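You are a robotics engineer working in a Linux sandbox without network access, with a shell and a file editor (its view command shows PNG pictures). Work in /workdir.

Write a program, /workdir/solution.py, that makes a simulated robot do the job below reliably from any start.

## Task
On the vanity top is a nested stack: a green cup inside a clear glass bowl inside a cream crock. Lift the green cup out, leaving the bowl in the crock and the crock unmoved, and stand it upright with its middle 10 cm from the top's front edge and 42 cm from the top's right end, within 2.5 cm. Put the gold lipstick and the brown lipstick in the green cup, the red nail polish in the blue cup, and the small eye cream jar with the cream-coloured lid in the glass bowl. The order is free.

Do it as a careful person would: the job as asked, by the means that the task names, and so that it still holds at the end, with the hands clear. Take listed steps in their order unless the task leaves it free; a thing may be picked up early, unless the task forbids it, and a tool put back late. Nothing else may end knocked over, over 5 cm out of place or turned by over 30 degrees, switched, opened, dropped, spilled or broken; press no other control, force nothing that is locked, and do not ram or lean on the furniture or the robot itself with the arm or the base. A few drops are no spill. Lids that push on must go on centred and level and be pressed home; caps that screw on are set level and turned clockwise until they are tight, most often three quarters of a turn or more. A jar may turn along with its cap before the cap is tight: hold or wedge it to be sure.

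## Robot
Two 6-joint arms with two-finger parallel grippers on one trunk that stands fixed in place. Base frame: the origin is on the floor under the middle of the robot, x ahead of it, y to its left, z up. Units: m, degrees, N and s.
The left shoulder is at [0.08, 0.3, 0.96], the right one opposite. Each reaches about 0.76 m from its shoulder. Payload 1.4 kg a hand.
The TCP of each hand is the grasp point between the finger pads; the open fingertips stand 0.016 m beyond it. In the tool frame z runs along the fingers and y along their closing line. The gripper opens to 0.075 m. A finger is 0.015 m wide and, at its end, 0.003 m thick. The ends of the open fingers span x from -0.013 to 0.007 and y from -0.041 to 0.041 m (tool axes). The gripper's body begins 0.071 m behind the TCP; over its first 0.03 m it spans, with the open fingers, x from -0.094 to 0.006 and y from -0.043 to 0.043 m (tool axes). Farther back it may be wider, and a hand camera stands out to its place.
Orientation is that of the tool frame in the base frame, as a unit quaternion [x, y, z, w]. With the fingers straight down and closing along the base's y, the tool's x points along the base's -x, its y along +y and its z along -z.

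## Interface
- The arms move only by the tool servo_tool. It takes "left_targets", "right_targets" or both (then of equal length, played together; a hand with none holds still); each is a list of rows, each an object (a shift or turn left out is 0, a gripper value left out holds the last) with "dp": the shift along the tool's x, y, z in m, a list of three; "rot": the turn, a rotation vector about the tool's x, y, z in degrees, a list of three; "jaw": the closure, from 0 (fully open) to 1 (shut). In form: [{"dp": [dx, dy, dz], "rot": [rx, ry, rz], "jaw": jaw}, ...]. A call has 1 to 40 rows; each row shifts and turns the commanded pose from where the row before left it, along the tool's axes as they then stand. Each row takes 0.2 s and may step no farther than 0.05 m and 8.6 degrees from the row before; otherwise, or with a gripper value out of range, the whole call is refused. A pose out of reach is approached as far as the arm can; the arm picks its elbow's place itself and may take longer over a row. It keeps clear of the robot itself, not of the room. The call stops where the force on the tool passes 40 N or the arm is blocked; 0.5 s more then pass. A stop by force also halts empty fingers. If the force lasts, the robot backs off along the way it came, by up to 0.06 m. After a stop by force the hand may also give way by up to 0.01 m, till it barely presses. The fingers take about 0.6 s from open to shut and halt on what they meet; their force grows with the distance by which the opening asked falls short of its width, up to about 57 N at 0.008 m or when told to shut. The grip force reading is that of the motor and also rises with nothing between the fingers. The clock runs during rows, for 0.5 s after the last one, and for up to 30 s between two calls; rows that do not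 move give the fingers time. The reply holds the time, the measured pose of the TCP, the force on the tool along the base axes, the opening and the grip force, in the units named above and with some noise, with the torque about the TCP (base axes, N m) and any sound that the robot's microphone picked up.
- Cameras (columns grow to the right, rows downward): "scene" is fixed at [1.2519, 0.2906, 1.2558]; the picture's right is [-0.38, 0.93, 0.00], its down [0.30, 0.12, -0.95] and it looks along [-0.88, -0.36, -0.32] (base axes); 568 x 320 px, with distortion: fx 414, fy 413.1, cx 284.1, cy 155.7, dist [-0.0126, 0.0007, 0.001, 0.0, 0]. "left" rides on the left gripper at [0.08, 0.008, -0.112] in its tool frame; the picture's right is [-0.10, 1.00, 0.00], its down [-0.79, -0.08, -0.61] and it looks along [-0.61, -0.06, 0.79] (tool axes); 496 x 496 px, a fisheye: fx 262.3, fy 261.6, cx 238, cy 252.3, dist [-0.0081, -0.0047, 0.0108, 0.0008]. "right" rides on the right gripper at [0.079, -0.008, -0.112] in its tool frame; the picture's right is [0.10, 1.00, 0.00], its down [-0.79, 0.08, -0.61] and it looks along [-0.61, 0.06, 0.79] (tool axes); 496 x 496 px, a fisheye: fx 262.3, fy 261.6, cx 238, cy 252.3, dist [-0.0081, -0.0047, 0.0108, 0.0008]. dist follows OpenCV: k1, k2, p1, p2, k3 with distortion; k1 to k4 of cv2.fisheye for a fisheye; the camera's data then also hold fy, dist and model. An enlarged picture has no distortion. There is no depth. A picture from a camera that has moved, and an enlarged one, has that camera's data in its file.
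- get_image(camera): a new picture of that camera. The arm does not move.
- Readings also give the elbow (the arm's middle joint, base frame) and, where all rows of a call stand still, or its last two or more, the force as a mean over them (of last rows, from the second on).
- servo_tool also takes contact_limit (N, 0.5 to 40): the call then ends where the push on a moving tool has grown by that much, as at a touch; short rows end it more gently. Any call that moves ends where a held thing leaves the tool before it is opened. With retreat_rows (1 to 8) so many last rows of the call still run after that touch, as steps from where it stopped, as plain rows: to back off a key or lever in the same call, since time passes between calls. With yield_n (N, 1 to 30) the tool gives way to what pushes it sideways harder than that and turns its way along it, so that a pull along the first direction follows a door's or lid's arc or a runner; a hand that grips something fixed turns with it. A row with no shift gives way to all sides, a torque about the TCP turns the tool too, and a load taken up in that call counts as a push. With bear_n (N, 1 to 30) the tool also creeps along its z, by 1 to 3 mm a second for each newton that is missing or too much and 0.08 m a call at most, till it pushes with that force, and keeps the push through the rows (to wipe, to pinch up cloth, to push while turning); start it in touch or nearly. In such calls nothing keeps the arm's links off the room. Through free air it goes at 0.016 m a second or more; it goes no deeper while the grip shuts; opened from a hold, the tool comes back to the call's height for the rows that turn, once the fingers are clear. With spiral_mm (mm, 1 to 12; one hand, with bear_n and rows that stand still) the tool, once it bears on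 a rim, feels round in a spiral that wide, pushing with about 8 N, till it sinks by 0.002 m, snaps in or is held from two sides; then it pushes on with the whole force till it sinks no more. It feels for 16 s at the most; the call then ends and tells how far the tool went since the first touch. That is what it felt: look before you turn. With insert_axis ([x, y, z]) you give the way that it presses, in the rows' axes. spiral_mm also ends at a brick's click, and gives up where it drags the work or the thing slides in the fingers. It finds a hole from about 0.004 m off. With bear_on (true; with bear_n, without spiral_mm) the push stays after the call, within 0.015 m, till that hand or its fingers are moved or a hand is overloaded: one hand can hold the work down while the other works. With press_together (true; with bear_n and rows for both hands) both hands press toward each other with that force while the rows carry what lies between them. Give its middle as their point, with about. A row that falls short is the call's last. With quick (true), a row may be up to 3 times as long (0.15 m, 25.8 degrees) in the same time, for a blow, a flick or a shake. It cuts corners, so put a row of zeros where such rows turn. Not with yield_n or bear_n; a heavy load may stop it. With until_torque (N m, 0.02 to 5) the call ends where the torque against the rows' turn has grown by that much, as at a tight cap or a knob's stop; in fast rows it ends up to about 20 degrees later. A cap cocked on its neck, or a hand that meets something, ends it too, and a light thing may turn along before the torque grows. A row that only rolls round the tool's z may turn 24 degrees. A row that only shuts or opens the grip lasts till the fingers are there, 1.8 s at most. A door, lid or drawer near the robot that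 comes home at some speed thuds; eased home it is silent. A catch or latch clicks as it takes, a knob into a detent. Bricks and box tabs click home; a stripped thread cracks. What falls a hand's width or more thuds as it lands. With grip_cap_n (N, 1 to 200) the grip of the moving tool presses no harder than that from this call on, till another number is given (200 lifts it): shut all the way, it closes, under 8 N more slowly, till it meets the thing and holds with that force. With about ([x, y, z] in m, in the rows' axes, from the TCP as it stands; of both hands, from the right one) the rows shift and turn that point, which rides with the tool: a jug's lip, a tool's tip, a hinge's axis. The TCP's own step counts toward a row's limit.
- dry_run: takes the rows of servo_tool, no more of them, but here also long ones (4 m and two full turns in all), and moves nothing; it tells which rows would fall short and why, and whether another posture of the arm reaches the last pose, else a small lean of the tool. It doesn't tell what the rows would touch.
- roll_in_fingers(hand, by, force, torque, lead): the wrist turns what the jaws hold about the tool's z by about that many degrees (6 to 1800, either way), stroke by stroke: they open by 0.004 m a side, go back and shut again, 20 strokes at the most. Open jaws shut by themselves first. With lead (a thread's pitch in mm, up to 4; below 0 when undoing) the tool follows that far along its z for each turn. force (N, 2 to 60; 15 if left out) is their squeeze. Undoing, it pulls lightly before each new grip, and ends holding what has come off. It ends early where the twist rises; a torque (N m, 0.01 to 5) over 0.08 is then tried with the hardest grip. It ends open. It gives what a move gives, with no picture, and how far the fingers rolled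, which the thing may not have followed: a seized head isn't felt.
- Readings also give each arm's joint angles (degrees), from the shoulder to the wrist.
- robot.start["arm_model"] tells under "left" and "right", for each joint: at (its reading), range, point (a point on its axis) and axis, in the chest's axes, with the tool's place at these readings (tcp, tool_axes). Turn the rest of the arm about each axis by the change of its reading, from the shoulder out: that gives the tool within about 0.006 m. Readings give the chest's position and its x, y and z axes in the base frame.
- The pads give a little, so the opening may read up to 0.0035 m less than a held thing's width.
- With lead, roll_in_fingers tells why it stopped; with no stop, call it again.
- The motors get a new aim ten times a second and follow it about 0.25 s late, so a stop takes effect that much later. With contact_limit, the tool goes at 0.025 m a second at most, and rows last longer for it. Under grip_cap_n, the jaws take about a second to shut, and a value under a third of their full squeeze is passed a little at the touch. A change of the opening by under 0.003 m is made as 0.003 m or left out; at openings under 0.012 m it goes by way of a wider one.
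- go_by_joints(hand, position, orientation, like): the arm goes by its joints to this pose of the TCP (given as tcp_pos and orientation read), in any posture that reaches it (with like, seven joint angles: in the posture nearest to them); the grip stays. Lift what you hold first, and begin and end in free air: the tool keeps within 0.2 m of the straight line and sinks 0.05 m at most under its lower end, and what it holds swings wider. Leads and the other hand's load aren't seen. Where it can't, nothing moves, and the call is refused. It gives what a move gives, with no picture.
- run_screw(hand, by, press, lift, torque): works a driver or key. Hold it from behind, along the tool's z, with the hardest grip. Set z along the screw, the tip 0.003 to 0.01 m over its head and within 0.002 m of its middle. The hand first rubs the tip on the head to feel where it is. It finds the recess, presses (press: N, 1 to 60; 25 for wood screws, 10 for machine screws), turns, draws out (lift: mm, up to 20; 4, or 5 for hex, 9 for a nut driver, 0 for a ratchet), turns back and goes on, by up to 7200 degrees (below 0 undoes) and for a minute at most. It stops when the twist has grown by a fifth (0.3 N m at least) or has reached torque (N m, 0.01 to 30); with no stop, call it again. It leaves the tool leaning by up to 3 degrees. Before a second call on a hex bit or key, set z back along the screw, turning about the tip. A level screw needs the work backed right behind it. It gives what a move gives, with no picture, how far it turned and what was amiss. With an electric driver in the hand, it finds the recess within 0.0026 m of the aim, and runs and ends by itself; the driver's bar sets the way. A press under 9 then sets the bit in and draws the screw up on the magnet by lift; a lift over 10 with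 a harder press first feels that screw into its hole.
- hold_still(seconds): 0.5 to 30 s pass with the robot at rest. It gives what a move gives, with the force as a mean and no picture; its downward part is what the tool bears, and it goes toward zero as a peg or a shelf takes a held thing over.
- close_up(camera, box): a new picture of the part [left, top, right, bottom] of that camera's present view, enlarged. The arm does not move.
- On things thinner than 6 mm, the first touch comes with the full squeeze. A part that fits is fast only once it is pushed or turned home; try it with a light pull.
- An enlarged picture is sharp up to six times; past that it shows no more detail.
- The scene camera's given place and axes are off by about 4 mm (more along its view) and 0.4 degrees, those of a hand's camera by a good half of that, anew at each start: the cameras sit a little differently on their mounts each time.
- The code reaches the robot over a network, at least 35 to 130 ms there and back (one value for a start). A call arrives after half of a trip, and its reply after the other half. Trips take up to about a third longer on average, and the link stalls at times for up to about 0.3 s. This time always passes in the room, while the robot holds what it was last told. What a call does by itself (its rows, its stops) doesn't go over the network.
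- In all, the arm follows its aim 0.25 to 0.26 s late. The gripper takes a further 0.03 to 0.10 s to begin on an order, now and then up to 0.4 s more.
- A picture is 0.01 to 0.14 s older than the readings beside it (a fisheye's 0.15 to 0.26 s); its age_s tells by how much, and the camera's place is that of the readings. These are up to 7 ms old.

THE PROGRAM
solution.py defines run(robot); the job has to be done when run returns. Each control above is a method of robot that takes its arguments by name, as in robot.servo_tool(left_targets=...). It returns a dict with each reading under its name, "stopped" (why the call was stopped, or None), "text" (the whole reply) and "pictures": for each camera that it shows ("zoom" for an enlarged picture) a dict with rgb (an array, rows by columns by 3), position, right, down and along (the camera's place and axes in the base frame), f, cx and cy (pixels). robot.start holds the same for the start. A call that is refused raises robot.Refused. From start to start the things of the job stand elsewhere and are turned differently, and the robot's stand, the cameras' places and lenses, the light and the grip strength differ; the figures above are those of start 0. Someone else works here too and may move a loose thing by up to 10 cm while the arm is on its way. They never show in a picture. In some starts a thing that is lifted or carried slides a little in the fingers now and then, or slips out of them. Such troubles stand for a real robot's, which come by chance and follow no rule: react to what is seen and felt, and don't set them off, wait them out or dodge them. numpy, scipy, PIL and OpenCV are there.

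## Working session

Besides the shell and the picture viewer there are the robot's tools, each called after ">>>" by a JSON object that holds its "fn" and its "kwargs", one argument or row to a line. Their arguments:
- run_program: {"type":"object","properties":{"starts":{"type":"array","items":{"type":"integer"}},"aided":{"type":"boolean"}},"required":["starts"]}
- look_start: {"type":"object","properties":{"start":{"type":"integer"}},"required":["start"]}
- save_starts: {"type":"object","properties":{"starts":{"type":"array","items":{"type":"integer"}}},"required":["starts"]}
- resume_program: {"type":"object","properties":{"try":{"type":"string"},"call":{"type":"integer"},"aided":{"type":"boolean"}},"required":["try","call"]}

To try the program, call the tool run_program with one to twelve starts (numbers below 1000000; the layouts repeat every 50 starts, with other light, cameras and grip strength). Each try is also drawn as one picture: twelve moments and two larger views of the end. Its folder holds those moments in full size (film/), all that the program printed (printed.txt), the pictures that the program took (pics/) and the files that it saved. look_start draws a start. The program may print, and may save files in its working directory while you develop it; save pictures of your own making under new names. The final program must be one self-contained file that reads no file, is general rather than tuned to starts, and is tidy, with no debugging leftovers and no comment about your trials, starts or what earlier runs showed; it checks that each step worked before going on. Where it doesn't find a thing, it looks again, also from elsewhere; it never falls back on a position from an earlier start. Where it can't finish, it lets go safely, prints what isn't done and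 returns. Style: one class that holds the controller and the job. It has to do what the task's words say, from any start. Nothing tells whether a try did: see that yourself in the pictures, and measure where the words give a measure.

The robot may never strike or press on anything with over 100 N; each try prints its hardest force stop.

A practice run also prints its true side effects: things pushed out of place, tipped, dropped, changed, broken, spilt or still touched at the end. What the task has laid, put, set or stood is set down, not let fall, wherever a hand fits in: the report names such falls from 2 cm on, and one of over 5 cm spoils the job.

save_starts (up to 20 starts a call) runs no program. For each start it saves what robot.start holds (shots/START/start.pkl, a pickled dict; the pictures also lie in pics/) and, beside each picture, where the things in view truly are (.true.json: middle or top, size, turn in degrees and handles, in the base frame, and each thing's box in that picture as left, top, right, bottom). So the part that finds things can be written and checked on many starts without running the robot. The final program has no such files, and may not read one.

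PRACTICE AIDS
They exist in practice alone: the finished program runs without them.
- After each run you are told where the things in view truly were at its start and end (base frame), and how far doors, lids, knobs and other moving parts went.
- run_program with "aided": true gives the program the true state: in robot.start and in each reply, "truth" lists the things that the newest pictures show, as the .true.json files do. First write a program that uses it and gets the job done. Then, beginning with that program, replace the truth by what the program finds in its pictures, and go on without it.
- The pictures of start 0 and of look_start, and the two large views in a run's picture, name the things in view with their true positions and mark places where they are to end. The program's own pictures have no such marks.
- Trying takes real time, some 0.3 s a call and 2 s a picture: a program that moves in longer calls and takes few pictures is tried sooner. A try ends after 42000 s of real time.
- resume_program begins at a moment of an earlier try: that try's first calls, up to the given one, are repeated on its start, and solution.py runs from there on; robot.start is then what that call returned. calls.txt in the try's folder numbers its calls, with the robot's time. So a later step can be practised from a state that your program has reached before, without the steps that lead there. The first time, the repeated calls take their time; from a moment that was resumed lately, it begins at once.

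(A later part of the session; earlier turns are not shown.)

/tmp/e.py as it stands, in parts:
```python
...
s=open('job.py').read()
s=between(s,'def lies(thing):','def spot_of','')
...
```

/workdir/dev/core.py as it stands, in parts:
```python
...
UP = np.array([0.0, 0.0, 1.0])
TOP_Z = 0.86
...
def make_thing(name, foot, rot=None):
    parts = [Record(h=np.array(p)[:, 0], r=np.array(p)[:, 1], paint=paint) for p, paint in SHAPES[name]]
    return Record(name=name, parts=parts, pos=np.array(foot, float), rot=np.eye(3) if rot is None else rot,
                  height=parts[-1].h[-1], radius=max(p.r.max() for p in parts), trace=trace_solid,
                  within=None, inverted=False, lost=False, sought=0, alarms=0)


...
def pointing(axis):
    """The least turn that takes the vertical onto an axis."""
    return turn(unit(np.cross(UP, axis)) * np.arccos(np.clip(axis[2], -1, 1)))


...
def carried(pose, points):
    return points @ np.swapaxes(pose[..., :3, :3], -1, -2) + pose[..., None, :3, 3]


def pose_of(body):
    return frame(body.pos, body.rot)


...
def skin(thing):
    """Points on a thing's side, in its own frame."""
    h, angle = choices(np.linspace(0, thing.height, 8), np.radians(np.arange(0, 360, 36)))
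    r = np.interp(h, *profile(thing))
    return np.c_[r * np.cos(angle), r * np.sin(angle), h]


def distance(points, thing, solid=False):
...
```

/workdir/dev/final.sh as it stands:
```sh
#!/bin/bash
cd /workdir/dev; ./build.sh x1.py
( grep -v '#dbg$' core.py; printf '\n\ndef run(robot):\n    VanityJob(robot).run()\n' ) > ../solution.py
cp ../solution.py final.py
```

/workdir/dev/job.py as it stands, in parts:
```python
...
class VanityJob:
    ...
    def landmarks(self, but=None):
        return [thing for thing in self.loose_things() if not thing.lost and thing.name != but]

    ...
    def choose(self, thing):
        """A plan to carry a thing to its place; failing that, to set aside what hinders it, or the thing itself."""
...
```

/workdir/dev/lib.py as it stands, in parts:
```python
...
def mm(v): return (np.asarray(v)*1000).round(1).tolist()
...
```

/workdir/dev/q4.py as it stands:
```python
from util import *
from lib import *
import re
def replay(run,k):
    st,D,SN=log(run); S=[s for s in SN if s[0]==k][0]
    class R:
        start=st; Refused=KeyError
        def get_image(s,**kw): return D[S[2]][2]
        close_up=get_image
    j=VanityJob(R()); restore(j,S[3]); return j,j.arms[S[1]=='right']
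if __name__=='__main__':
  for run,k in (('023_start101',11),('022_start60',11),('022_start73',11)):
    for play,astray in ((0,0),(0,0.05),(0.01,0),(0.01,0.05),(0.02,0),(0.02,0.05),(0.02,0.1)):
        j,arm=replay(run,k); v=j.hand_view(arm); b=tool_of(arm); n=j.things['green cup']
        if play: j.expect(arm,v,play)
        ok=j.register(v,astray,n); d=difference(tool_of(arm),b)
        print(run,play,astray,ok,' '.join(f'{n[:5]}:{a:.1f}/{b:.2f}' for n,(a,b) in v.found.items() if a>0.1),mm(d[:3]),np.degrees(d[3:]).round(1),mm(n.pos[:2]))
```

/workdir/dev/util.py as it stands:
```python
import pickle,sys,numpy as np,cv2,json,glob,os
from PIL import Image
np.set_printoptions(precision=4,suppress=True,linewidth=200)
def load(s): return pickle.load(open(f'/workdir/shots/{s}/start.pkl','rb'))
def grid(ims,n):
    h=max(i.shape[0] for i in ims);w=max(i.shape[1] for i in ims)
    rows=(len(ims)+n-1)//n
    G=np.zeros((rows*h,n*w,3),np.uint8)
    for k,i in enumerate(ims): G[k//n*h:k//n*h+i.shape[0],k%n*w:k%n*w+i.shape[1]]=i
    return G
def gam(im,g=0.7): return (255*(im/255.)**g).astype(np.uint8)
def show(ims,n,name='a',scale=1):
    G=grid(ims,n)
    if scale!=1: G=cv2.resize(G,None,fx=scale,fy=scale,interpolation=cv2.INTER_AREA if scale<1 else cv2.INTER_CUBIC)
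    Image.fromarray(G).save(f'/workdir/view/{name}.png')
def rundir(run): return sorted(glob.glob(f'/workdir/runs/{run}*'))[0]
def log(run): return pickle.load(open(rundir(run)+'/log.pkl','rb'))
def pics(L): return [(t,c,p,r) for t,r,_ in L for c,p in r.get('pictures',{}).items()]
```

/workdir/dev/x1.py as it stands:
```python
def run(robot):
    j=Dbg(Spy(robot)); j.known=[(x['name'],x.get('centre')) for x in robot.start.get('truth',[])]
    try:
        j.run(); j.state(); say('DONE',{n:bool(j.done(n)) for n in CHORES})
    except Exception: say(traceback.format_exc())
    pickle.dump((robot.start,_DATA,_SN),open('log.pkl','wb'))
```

```bash
cd /workdir/dev; cat > n1.py <<'E'
# fraction of fallen poses without a plan
from q4 import *
import time
run,name,n,seed=sys.argv[1],sys.argv[2],int(sys.argv[3]),int(sys.argv[4])
st,D,SN=log(run)
k=[s[0] for s in SN if s[3]['top'] is not None and len(s[3]['things'])==7][0]
j,arm=replay(run,k)
rng=np.random.default_rng(seed)
out=[]
cases=[]
if len(sys.argv)>5: cases=[(np.array([0.562,-0.142,0])-[0.0,0,0],np.radians(a)) for a in (-77,-60,-45,-30)]
t0=j.things[name]; model=make_thing(name,UP)
while len(cases)<n:
    off=np.array([rng.uniform(0.03,0.27),rng.uniform(0.03,0.36),0]); mid=j.top.pos+j.top.rot@off; a=rng.uniform(0,2*np.pi)
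    ax=np.array([np.cos(a),np.sin(a),0]); th=make_thing(name,mid-ax*model.height/2+model.radius*UP,pointing(ax))
    pts=carried(pose_of(th),skin(th))
    if all(distance(pts,o,solid=True).min()>0 for o in j.landmarks(name)): cases.append((mid,a))
for mid,a in cases:
    ax=np.array([np.cos(a),np.sin(a),0]); mid=np.r_[mid[:2],TOP_Z]
    th=make_thing(name,mid-ax*(0.018 if len(sys.argv)>5 else model.height/2)+model.radius*UP,pointing(ax)); vars(t0).update(vars(th))
    t=time.time()
    try: p=j.choose(t0); r=f"{p.arm.name} {'vessel' if p.place.vessel else 'aside'} {p.cost:.0f}+{p.release.cost:.0f} {np.array(p.note)}"
    except RuntimeError: r='NONE'
    gaps={o.name[:5]:int(1000*distance(carried(pose_of(th),skin(th)),o,solid=True).min()) for o in j.landmarks(name)}
    print(mm(mid[:2]),int(np.degrees(a)),r,{k:v for k,v in gaps.items() if v<35},round(time.time()-t),'s',flush=True)
E
(OMP_NUM_THREADS=1 timeout 550 python n1.py 030_start144 "nail polish" 4 0 x > n1a.txt; OMP_NUM_THREADS=1 timeout 450 python n1.py 030_start60 "nail polish" 30 2 >> n1a.txt) & OMP_NUM_THREADS=1 timeout 550 python n1.py 030_start144 "nail polish" 40 1 > n1b.txt; wait; cat n1a.txt; echo; cat n1b.txt
```

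```text
[562.0, -142.0] -77 NONE {'crock': 3} 4 s
[562.0, -142.0] -59 NONE {'crock': 3} 4 s
[562.0, -142.0] -45 NONE {'crock': 1} 5 s
[562.0, -142.0] -29 NONE {'crock': -5, 'green': 29} 5 s
[560.6, 83.9] 262 left aside 20+22 [130.      0.014   8.      0.      0.   ] {'jar': 7} 6 s
[448.9, -58.9] 98 right vessel 13+16 [50.     0.058 -1.     0.     0.   ] {} 7 s
[738.1, 76.7] 245 NONE {'crock': 15} 5 s
[514.3, -63.0] 124 right vessel 23+13 [ 60.      0.058 -11.    -25.      0.   ] {'blue ': 29, 'brown': 28} 3 s
[699.7, 79.9] 279 NONE {'crock': 13} 4 s
[687.6, 92.6] 220 NONE {} 4 s
[430.3, -47.8] 252 right vessel 15+13 [ 60.      0.058   0.    -25.      0.   ] {} 6 s
[692.0, 90.7] 300 NONE {'crock': 26, 'gold ': 23} 5 s
[697.8, 120.5] 213 NONE {'gold ': 28} 5 s
[475.8, -26.9] 217 left aside 12+1 [60.     0.056  8.     0.     0.   ] {'brown': 2} 7 s
[427.9, -54.2] 299 right vessel 15+13 [60.     0.058  2.    25.     0.   ] {} 5 s
[526.8, 47.9] 175 right vessel 19+13 [60.     0.058 -4.    25.     0.   ] {'brown': 25, 'jar': 9} 2 s
[716.2, 97.7] 81 NONE {'crock': 32} 5 s
[671.8, 124.9] 282 NONE {'gold ': 14} 4 s
[476.0, 27.0] 3 right aside 12+21 [130.      0.035   1.      0.      0.   ] {'brown': 6} 5 s
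[494.2, -127.4] 53 right vessel 26+16 [ 50.      0.058   5.    -25.      0.   ] {'blue ': 30} 3 s
[543.1, 26.7] 108 left aside 21+1 [60.     0.056 -6.    25.     0.   ] {'brown': 15, 'jar': 27} 5 s
[574.7, -78.1] 327 left aside 17+22 [130.      0.014  -2.      0.      0.   ] {'blue ': 24} 4 s
[680.1, 43.0] 23 NONE {'crock': 2} 5 s
[642.4, 177.9] 221 left aside 33+27 [120.      0.056 -14.      0.     10.   ] {'gold ': 15} 5 s
[574.1, -1.8] 289 left aside 20+22 [140.      0.056  -5.      0.      0.   ] {'jar': 9} 4 s
[701.5, 117.1] 217 NONE {} 4 s
[564.7, -66.2] 37 right aside 23+22 [120.      0.056  -9.     25.      0.   ] {'blue ': 22} 4 s
[617.6, 170.2] 241 left aside 34+22 [130.      0.056 -11.     25.      0.   ] {'gold ': 16} 4 s
[499.4, -14.8] 167 right vessel 33+11 [50.     0.058 -4.    25.     0.   ] {'brown': 0} 1 s
[620.9, -144.0] 230 NONE {'blue ': 8} 4 s
[621.7, 16.7] 225 right aside 24+22 [140.      0.014  -4.      0.      0.   ] {'crock': 16, 'jar': 20} 2 s
[631.2, -143.5] 93 NONE {'blue ': 25} 4 s
[544.9, -43.2] 234 right aside 18+22 [120.      0.056  -1.      0.      0.   ] {'brown': 33} 5 s
[452.7, -57.8] 298 right vessel 16+13 [60.     0.058  3.    25.     0.   ] {} 6 s

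[643.0, 11.3] 51 NONE {'crock': 26} 5 s
[568.2, -211.8] 152 right aside 23+16 [100.      0.035  12.      0.      0.   ] {'blue ': 24} 3 s
[514.9, 47.5] 193 left aside 16+1 [ 60.      0.056   4.    -25.      0.   ] {'gold ': 0} 6 s
[442.7, -169.3] 145 right vessel 14+11 [50.     0.058 -0.     0.     0.   ] {'blue ': 1} 2 s
[495.2, -58.0] 353 right aside 27+16 [100.      0.014  17.      0.      0.   ] {'brown': 9, 'jar': 9} 3 s
[418.9, -133.2] 349 right vessel 26+15 [50.     0.058 -2.    25.     0.   ] {} 5 s
[449.0, -184.2] 224 NONE {'blue ': 11} 5 s
[464.4, -7.0] 165 right vessel 19+11 [50.     0.058 -2.    25.     0.   ] {'jar': 4} 4 s
[495.7, -163.6] 302 right aside 16+17 [90.     0.056 -3.     0.     0.   ] {'blue ': 6} 4 s
[540.1, -90.9] 271 right aside 19+17 [100.      0.035  14.      0.      0.   ] {'crock': 23, 'jar': 13} 4 s
[385.9, -137.1] 307 right vessel 14+15 [50.     0.058 -2.     0.     0.   ] {} 4 s
[382.6, -168.5] 232 right vessel 16+13 [ 60.      0.058   1.    -25.      0.   ] {} 4 s
[495.7, 29.4] 330 right vessel 15+15 [50.     0.058  1.     0.     0.   ] {'gold ': 32, 'jar': 14} 2 s
[396.6, -63.4] 151 right vessel 9+11 [50.     0.058 -2.     0.     0.   ] {'brown': 0} 3 s
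[560.2, -235.9] 92 right aside 29+17 [ 90.      0.056  11.    -25.      0.   ] {} 4 s
[407.0, -75.9] 274 right aside 15+17 [90.     0.056 15.     0.     0.   ] {'brown': 13} 8 s
[501.0, -80.9] 132 right aside 17+18 [120.      0.056   2.      0.      0.   ] {'brown': 24, 'jar': 25} 5 s
[400.4, -94.9] 102 right vessel 16+13 [ 60.      0.058   1.    -25.      0.   ] {'brown': 25} 4 s
[460.8, -103.9] 207 left aside 19+7 [70.     0.056 12.     0.     0.   ] {'brown': 12} 5 s
[467.0, -156.9] 47 right aside 8+16 [100.      0.056  -8.      0.      0.   ] {'blue ': 16} 4 s
[591.9, -193.6] 106 right aside 23+17 [90.     0.056 16.     0.     0.   ] {'crock': 4} 4 s
[568.2, -175.4] 350 NONE {'crock': 8, 'blue ': 33} 5 s
[599.1, 72.8] 272 left aside 17+22 [140.      0.035   7.      0.      0.   ] {'gold ': 21} 4 s
[516.7, -70.8] 6 right aside 22+16 [100.      0.014  14.      0.      0.   ] {'crock': 28, 'brown': 29, 'jar': 16} 3 s
[644.9, 19.4] 102 left aside 33+22 [140.      0.014  13.      0.      0.   ] {'crock': 32} 3 s
[565.1, -232.0] 305 right aside 12+16 [100.      0.056   9.      0.      0.   ] {'blue ': 23} 3 s
[573.5, -7.6] 9 right aside 16+17 [130.      0.056   0.      0.      0.   ] {'gold ': 32, 'jar': 3} 4 s
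[497.0, -112.7] 171 right aside 16+18 [120.      0.056   2.      0.      0.   ] {'brown': 22} 4 s
[584.9, -4.7] 217 right aside 23+17 [130.      0.056  -2.      0.      0.   ] {'gold ': 31, 'jar': 16} 3 s
[571.8, 88.3] 194 left aside 30+24 [130.      0.056  -8.     25.      0.   ] {'gold ': 21} 4 s
[383.7, -85.8] 242 right vessel 16+13 [ 60.      0.058   0.    -25.      0.   ] {'brown': 25} 6 s
[479.7, -30.8] 51 right aside 15+16 [100.      0.014  -2.      0.      0.   ] {'brown': 13, 'jar': 3} 3 s
[383.0, -90.7] 69 right vessel 26+15 [ 50.      0.058   1.    -25.      0.   ] {'brown': 33} 7 s
[530.8, -109.5] 344 right aside 11+17 [120.      0.035   0.      0.      0.   ] {'crock': 6} 4 s
[406.1, -149.8] 266 right vessel 10+11 [50.     0.058  8.     0.     0.   ] {} 3 s
[567.2, -36.6] 56 right aside 32+18 [120.      0.056  -3.     25.     10.   ] {'crock': 22, 'jar': 13} 3 s
[404.5, -184.5] 29 right aside 9+16 [100.      0.056  -9.      0.      0.   ] {} 7 s
[467.9, -63.6] 166 right aside 27+17 [90.     0.056 17.     0.     0.   ] {'brown': 0, 'jar': 19} 3 s
[558.4, -199.8] 7 right aside 25+21 [110.      0.056  12.    -25.      0.   ] {'crock': 26, 'blue ': 11} 3 s
[462.3, -34.1] 33 right aside 13+17 [100.      0.035   2.      0.      0.   ] {'brown': 3, 'jar': 7} 5 s
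```

```bash
cd /workdir/runs/030_start73; grep -n "" log.txt | sed -n '/PLAN green cup/,/PLAN gold/p' | cut -c1-260 | head -60
```

```text
62:PLAN green cup left 12.3 [66.     0.077  0.     0.    10.   ] 0.6 [ 0.     0.     0.    -0.003  0.   ] 1.4 s
63:  drive 40 r err(tool) [-0.4, 0.1, 0.1] dq [-49.4, -41.3, 41.9, -9.3, -4.0, 90.6] eq [0.09, 0.35, -0.41, 0.35, 0.06, -0.22] load 0.0 F [1.7, 0.5, 2.1]
64:  jaws 41 0.075 -> 0.075 0.0
65:  drive 42 l err(tool) [6.0, -2.2, 0.4] dq [53.9, 57.6, -34.1, -58.5, 18.6, 14.1] eq [0.21, 0.17, 0.32, 0.33, -0.07, 0.05] load 0.0 F [-4.8, 2.8, -0.5]
66:look 11 call 43 left  ok crock:0.8/0.89 green:0.5/0.98 jar:0.2/0.90 ('green cup', [674.0, -67.0]) jump [-1.4, 1.9, 0.9]
67:  drive 44 l err(tool) [1.6, -1.0, -0.0] dq [-0.7, 9.2, -15.5, 6.0, -0.2, 0.2] eq [0.15, -0.08, 0.42, -0.29, 0.26, 0.13] load 0.0 F [-13.8, 8.2, -1.9]
68:look 12 call 45 left  ok crock:1.0/0.98 green:0.5/0.90 ('green cup', [676.0, -66.9]) jump [0.8, 0.2, -0.2]
69:  drive 46 l err(tool) [-0.0, 0.4, -0.0] dq [0.0, 0.0, 0.0, -0.6, 0.4, 0.0] eq [-0.04, 0.0, -0.05, 0.1, -0.03, 0.01] load 0.0 F [-4.5, 2.8, -0.3]
70: settle 1 [-0.1, 0.4, -0.6] [-0.3 -0.6  0.6]
71:  drive 47 l err(tool) [2.2, -1.7, 0.5] dq [-0.6, 15.2, -28.2, 13.6, -1.2, -0.4] eq [0.19, -0.33, 1.1, -0.66, 0.23, -0.0] load 0.0 F [-4.1, 1.8, 0.0]
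72:  drive 48 l err(tool) [-13.1, -0.5, -1.1] dq [0.0, 0.0, 0.0, -0.5, 0.7, 0.0] eq [0.02, 1.15, -3.59, 0.43, 0.25, 0.01] load 0.0 F [-4.1, 3.1, 2.1]
73:  drive 49 l err(tool) [19.1, 1.1, 5.9] dq [-0.2, -0.8, 2.5, 0.7, -1.1, -0.0] eq [-0.07, 1.96, -1.5, 2.06, -0.14, -0.01] load 0.0 F [4.7, -2.9, -3.2]
74:MISHAP pick call 49 something is in the way of the left hand
75:  drive 50 l err(tool) [1.9, -1.1, 1.5] dq [1.3, -25.6, 30.2, -4.4, 1.2, 0.6] eq [0.13, 0.28, -0.04, -0.15, 0.23, 0.01] load 0.0 F [6.0, -3.4, 1.2]
76:  drive 51 l err(tool) [0.9, -1.0, -0.5] dq [-18.5, -3.1, -13.1, 46.9, -33.8, 86.9] eq [0.15, 0.16, -0.6, 0.24, 0.34, 0.01] load 0.0 F [-0.2, -0.3, -0.9]
77:look 13 call 52 left  ok crock:0.8/0.86 green:0.6/0.92 blue :0.2/0.99 gold :0.3/1.00 brown:0.6/0.87 jar:0.6/0.87  jump [-1.6, -0.3, 3.1]
78:   truth [('tumbler', [0.672, -0.064, 0.919], 0)]
79:MAP {'crock': [673.7, -65.6], 'green': [674.9, -66.2], 'blue ': [504.8, -152.8], 'gold ': [603.1, 92.0], 'brown': [480.8, -29.7], 'nail ': [501.9, -153.3], 'jar': [560.5, 20.2]} goal [699.9, 148.9]
80:PLAN green cup left 16.6 [70.     0.077  0.     0.    10.   ] 0.8 [ 0.     0.     0.    -0.003  0.   ] 1.5 s
81:  jaws 53 0.075 -> 0.075 0.1
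82:  drive 54 l err(tool) [5.4, -0.7, -1.0] dq [7.7, 4.7, 26.5, -67.1, -4.7, -102.8] eq [-0.02, -0.26, 0.89, 0.21, 0.1, -0.14] load 0.0 F [-5.0, 2.0, 0.9]
83:look 14 call 55 left  ok crock:1.0/0.98 green:0.4/0.89 blue :0.5/0.86 gold :0.1/0.15 jar:0.3/0.97 ('green cup', [673.9, -66.9]) jump [1.4, 1.8, 0.3]
84:  drive 56 l err(tool) [-0.6, 0.5, 0.9] dq [1.6, 6.8, -11.6, 3.9, 1.5, 0.5] eq [0.01, 0.43, -0.91, 0.5, 0.06, 0.08] load 0.0 F [-7.5, 4.3, -0.7]
85:look 15 call 57 left  ok crock:1.0/0.99 green:0.4/0.99 blue :0.4/0.85 ('green cup', [674.7, -67.7]) jump [0.3, 0.5, 0.3]
86: settle 0 [-0.3, 0.4, -0.3] [-0.   0.1  0.1]
87:  drive 58 l err(tool) [0.9, 0.3, 0.2] dq [1.0, 10.7, -18.9, 8.1, 0.9, 0.3] eq [-0.02, -0.13, 0.48, -0.38, 0.02, -0.04] load 0.0 F [-6.2, 2.8, -0.2]
88: settle 0 [0.9, 0.3, 0.2] [ 0.  -0.1  0. ]
89:  jaws 59 0.0 -> 0.0705 54.9
90:  drive 60 l err(tool) [29.7, 2.5, 6.8] dq [-0.3, -6.4, 7.8, -6.7, -1.0, 2.0] eq [-0.05, 2.23, -0.78, 2.45, 0.81, -0.34] load 2.83 F [2.0, -1.8, -3.5]
91:  drive 61 l err(tool) [-5.3, -1.4, -2.2] dq [-0.2, -5.6, 3.0, -6.7, -1.6, 2.5] eq [-0.02, -0.74, 0.46, -0.06, -0.29, 0.21] load 2.72 F [7.7, -4.1, -1.3]
92: settle 0 [-5.3, -1.4, -2.2] [-0.3 -0.1 -0.2]
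93:look 16 call 62 left  ok crock:0.5/0.94  jump [-1.5, -2.4, -2.8]
94:   hold 1.0 pad [0.5, 78.2] pitch 73.3 y -0.3 centre [672.9, -72.8, 1001.7] w 0.0705
95:   truth [('tumbler', [0.672, -0.071, 1.002], 10)]
96: way 1.7 [ 0.     0.     0.    -0.003  0.   ]
97:  drive 63 l err(tool) [-6.9, 0.0, -1.4] dq [-12.2, -16.2, 38.6, -16.9, 25.0, 4.1] eq [-0.02, -0.38, -0.75, 0.9, -0.05, 0.17] load 2.73 F [0.5, 0.0, 0.7]
98:look 17 call 64 left  ok crock:0.5/0.96  jump [-0.3, 0.1, 0.6]
99:   hold 0.955788631188218 pad [0.2, 78.2] pitch 74.4 y -0.1 centre [700.9, 149.3, 946.8] w 0.0705
100:   truth [('tumbler', [0.7, 0.15, 0.947], 4)]
101: way 3.0 [ 0.     0.     0.    -0.003  0.   ]
102:  drive 65 l err(tool) [-3.1, -1.1, -1.1] dq [0.0, 0.2, 2.3, -3.3, -0.2, 0.1] eq [0.05, -0.3, -0.21, 0.47, -0.16, 0.04] load 2.76 F [1.4, 0.3, 0.3]
103: settle 1 [-3.1, -1.1, -1.1] [-0.1 -0.  -0.2]
104:  drive 66 l err(tool) [-7.8, 0.2, -2.5] dq [-0.1, 1.6, 1.8, -3.4, 0.2, -0.0] eq [0.01, -0.79, -0.0, 0.26, 0.14, 0.07] load 2.7 F [-0.2, 1.0, 1.0]
105:look 18 call 67 left  ok crock:0.5/0.84  jump [0.4, 0.8, 0.6]
106:   hold 0.948041390607393 pad [0.3, 78.2] pitch 74.6 y -0.1 centre [700.5, 149.8, 930.4] w 0.0705
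107:   truth [('tumbler', [0.7, 0.15, 0.931], 5)]
108:  drive 68 l err(tool) [-2.6, -1.8, -0.5] dq [0.1, 0.8, -0.1, -0.1, -0.1, -0.1] eq [0.05, -0.19, -0.07, 0.01, -0.47, -0.17] load 2.67 F [-3.9, 0.8, -0.3]
109: settle 1 [-2.6, -1.8, -0.5] [-0.  -0.3 -0.6]
110:  drive 69 l err(tool) [-6.3, -0.7, -3.1] dq [-0.1, 0.9, 0.8, -1.5, 0.5, 0.2] eq [0.09, -0.93, 0.57, -0.22, 0.11, -0.08] load 2.62 F [-0.3, -0.1, 0.1]
111:  drive 70 l err(tool) [1.3, 0.6, -0.3] dq [0.0, 0.0, 0.0, 1.3, 0.2, 0.0] eq [-0.02, -0.02, -0.01, 0.37, 0.16, 0.1] load 2.62 F [-0.5, 0.2, -1.6]
112:  drive 71 l err(tool) [-6.1, 0.3, -2.0] dq [-0.1, 1.0, -0.6, -1.5, -0.5, -0.0] eq [-0.05, -0.66, 0.15, -0.03, -0.07, 0.04] load 2.57 F [-6.1, 0.9, -1.2]
113:  drive 72 l err(tool) [-0.7, 0.0, -0.1] dq [0.0, 0.0, 0.0, 1.3, -0.1, 0.0] eq [-0.06, -0.02, -0.39, 0.7, -0.23, -0.0] load 2.57 F [-6.3, 1.0, -2.9]
114: settle 3 [-1.1, 0.0, -3.2] [ 0.1  1.1 -0.3]
115:  drive 73 l err(tool) [-4.6, -1.2, -1.3] dq [0.1, 1.4, 0.9, -3.4, 0.4, -0.0] eq [0.08, -0.45, -0.18, 0.5, -0.08, 0.13] load 2.57 F [0.8, 1.3, -0.1]
116:  drive 74 l err(tool) [-2.1, 0.4, -0.5] dq [-0.1, 0.5, 0.2, -0.5, 0.1, -0.1] eq [-0.03, -0.18, -0.11, 0.19, 0.11, 0.23] load 0.0 F [-1.7, 1.3, 3.7]
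117:  jaws 75 0.075 -> 0.075 0.1
118:  drive 76 l err(tool) [-0.1, -0.3, 0.5] dq [-0.0, -17.9, 12.0, 6.1, -0.0, -0.0] eq [0.03, 0.1, -0.06, -0.15, 0.0, 0.01] load 0.0 F [4.8, -1.0, -0.9]
119:  drive 77 l err(tool) [1.0, 0.3, 2.6] dq [-2.9, 15.2, -61.8, 76.2, -26.8, -70.9] eq [-0.02, -0.6, 1.92, -1.76, -0.17, 0.08] load 0.0 F [1.4, -0.2, 2.2]
120:look 19 call 78 left  ok crock:0.9/0.83 green:0.6/1.00 blue :0.6/1.00 gold :0.7/1.00 brown:1.0/1.00 jar:0.5/0.99  jump [-1.0, 2.2, 0.6]
121:   truth [('tumbler', [0.702, 0.149, 0.908], 0)]
```

```bash
cd /workdir/dev; ./final.sh; cd ..; diff dev/final_v029.py solution.py; python -m py_compile solution.py && echo compiles; grep -n "#" solution.py; grep -n "open(\|truth\|dbg\|pickle" solution.py; ls runs | sed 's/.*start//' | sort -nu | tr '\n' ' '
```

```text
851c851
< GRIP_FORCE = 25
---
> GRIP_FORCE = 50
compiles
17:# sections of a finger in the tool frame: z, x of its slanted back, thickness; its straight face is at FINGER_FACE
22:# hue (degrees), its tolerance and the least saturation, in log chroma against the top's white
31:# convex parts of each thing, as (height, radius) profiles with their paint
48:# the floor is where a thing comes to rest, which in the green cup and in the crock's glass bowl is on salt grains
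52:# what shows of a thing through a vessel's mouth: a round patch of paint, this high over the thing's foot
595:# the share by which each joint truly turns farther than it reads, as the arm stretches out and droops
843:# heights of the grip on the thing, the point of the pads that meets its axis, and the opening before
881:    # Moving the arms
1006:    # Seeing
1279:    # Planning
1399:    # Handling
1543:    # The job
0 1 2 3 4 5 6 7 8 9 10 11 12 14 15 16 17 18 19 20 21 47 52 60 63 68 73 77 79 82 84 85 100 101 102 103 104 105 106 107 110 111 112 113 114 115 118 122 123 124 125 126 128 130 131 133 134 136 137 138 139 140 141 142 143 144 145 146 148 149 151 160 168 173 184 
```

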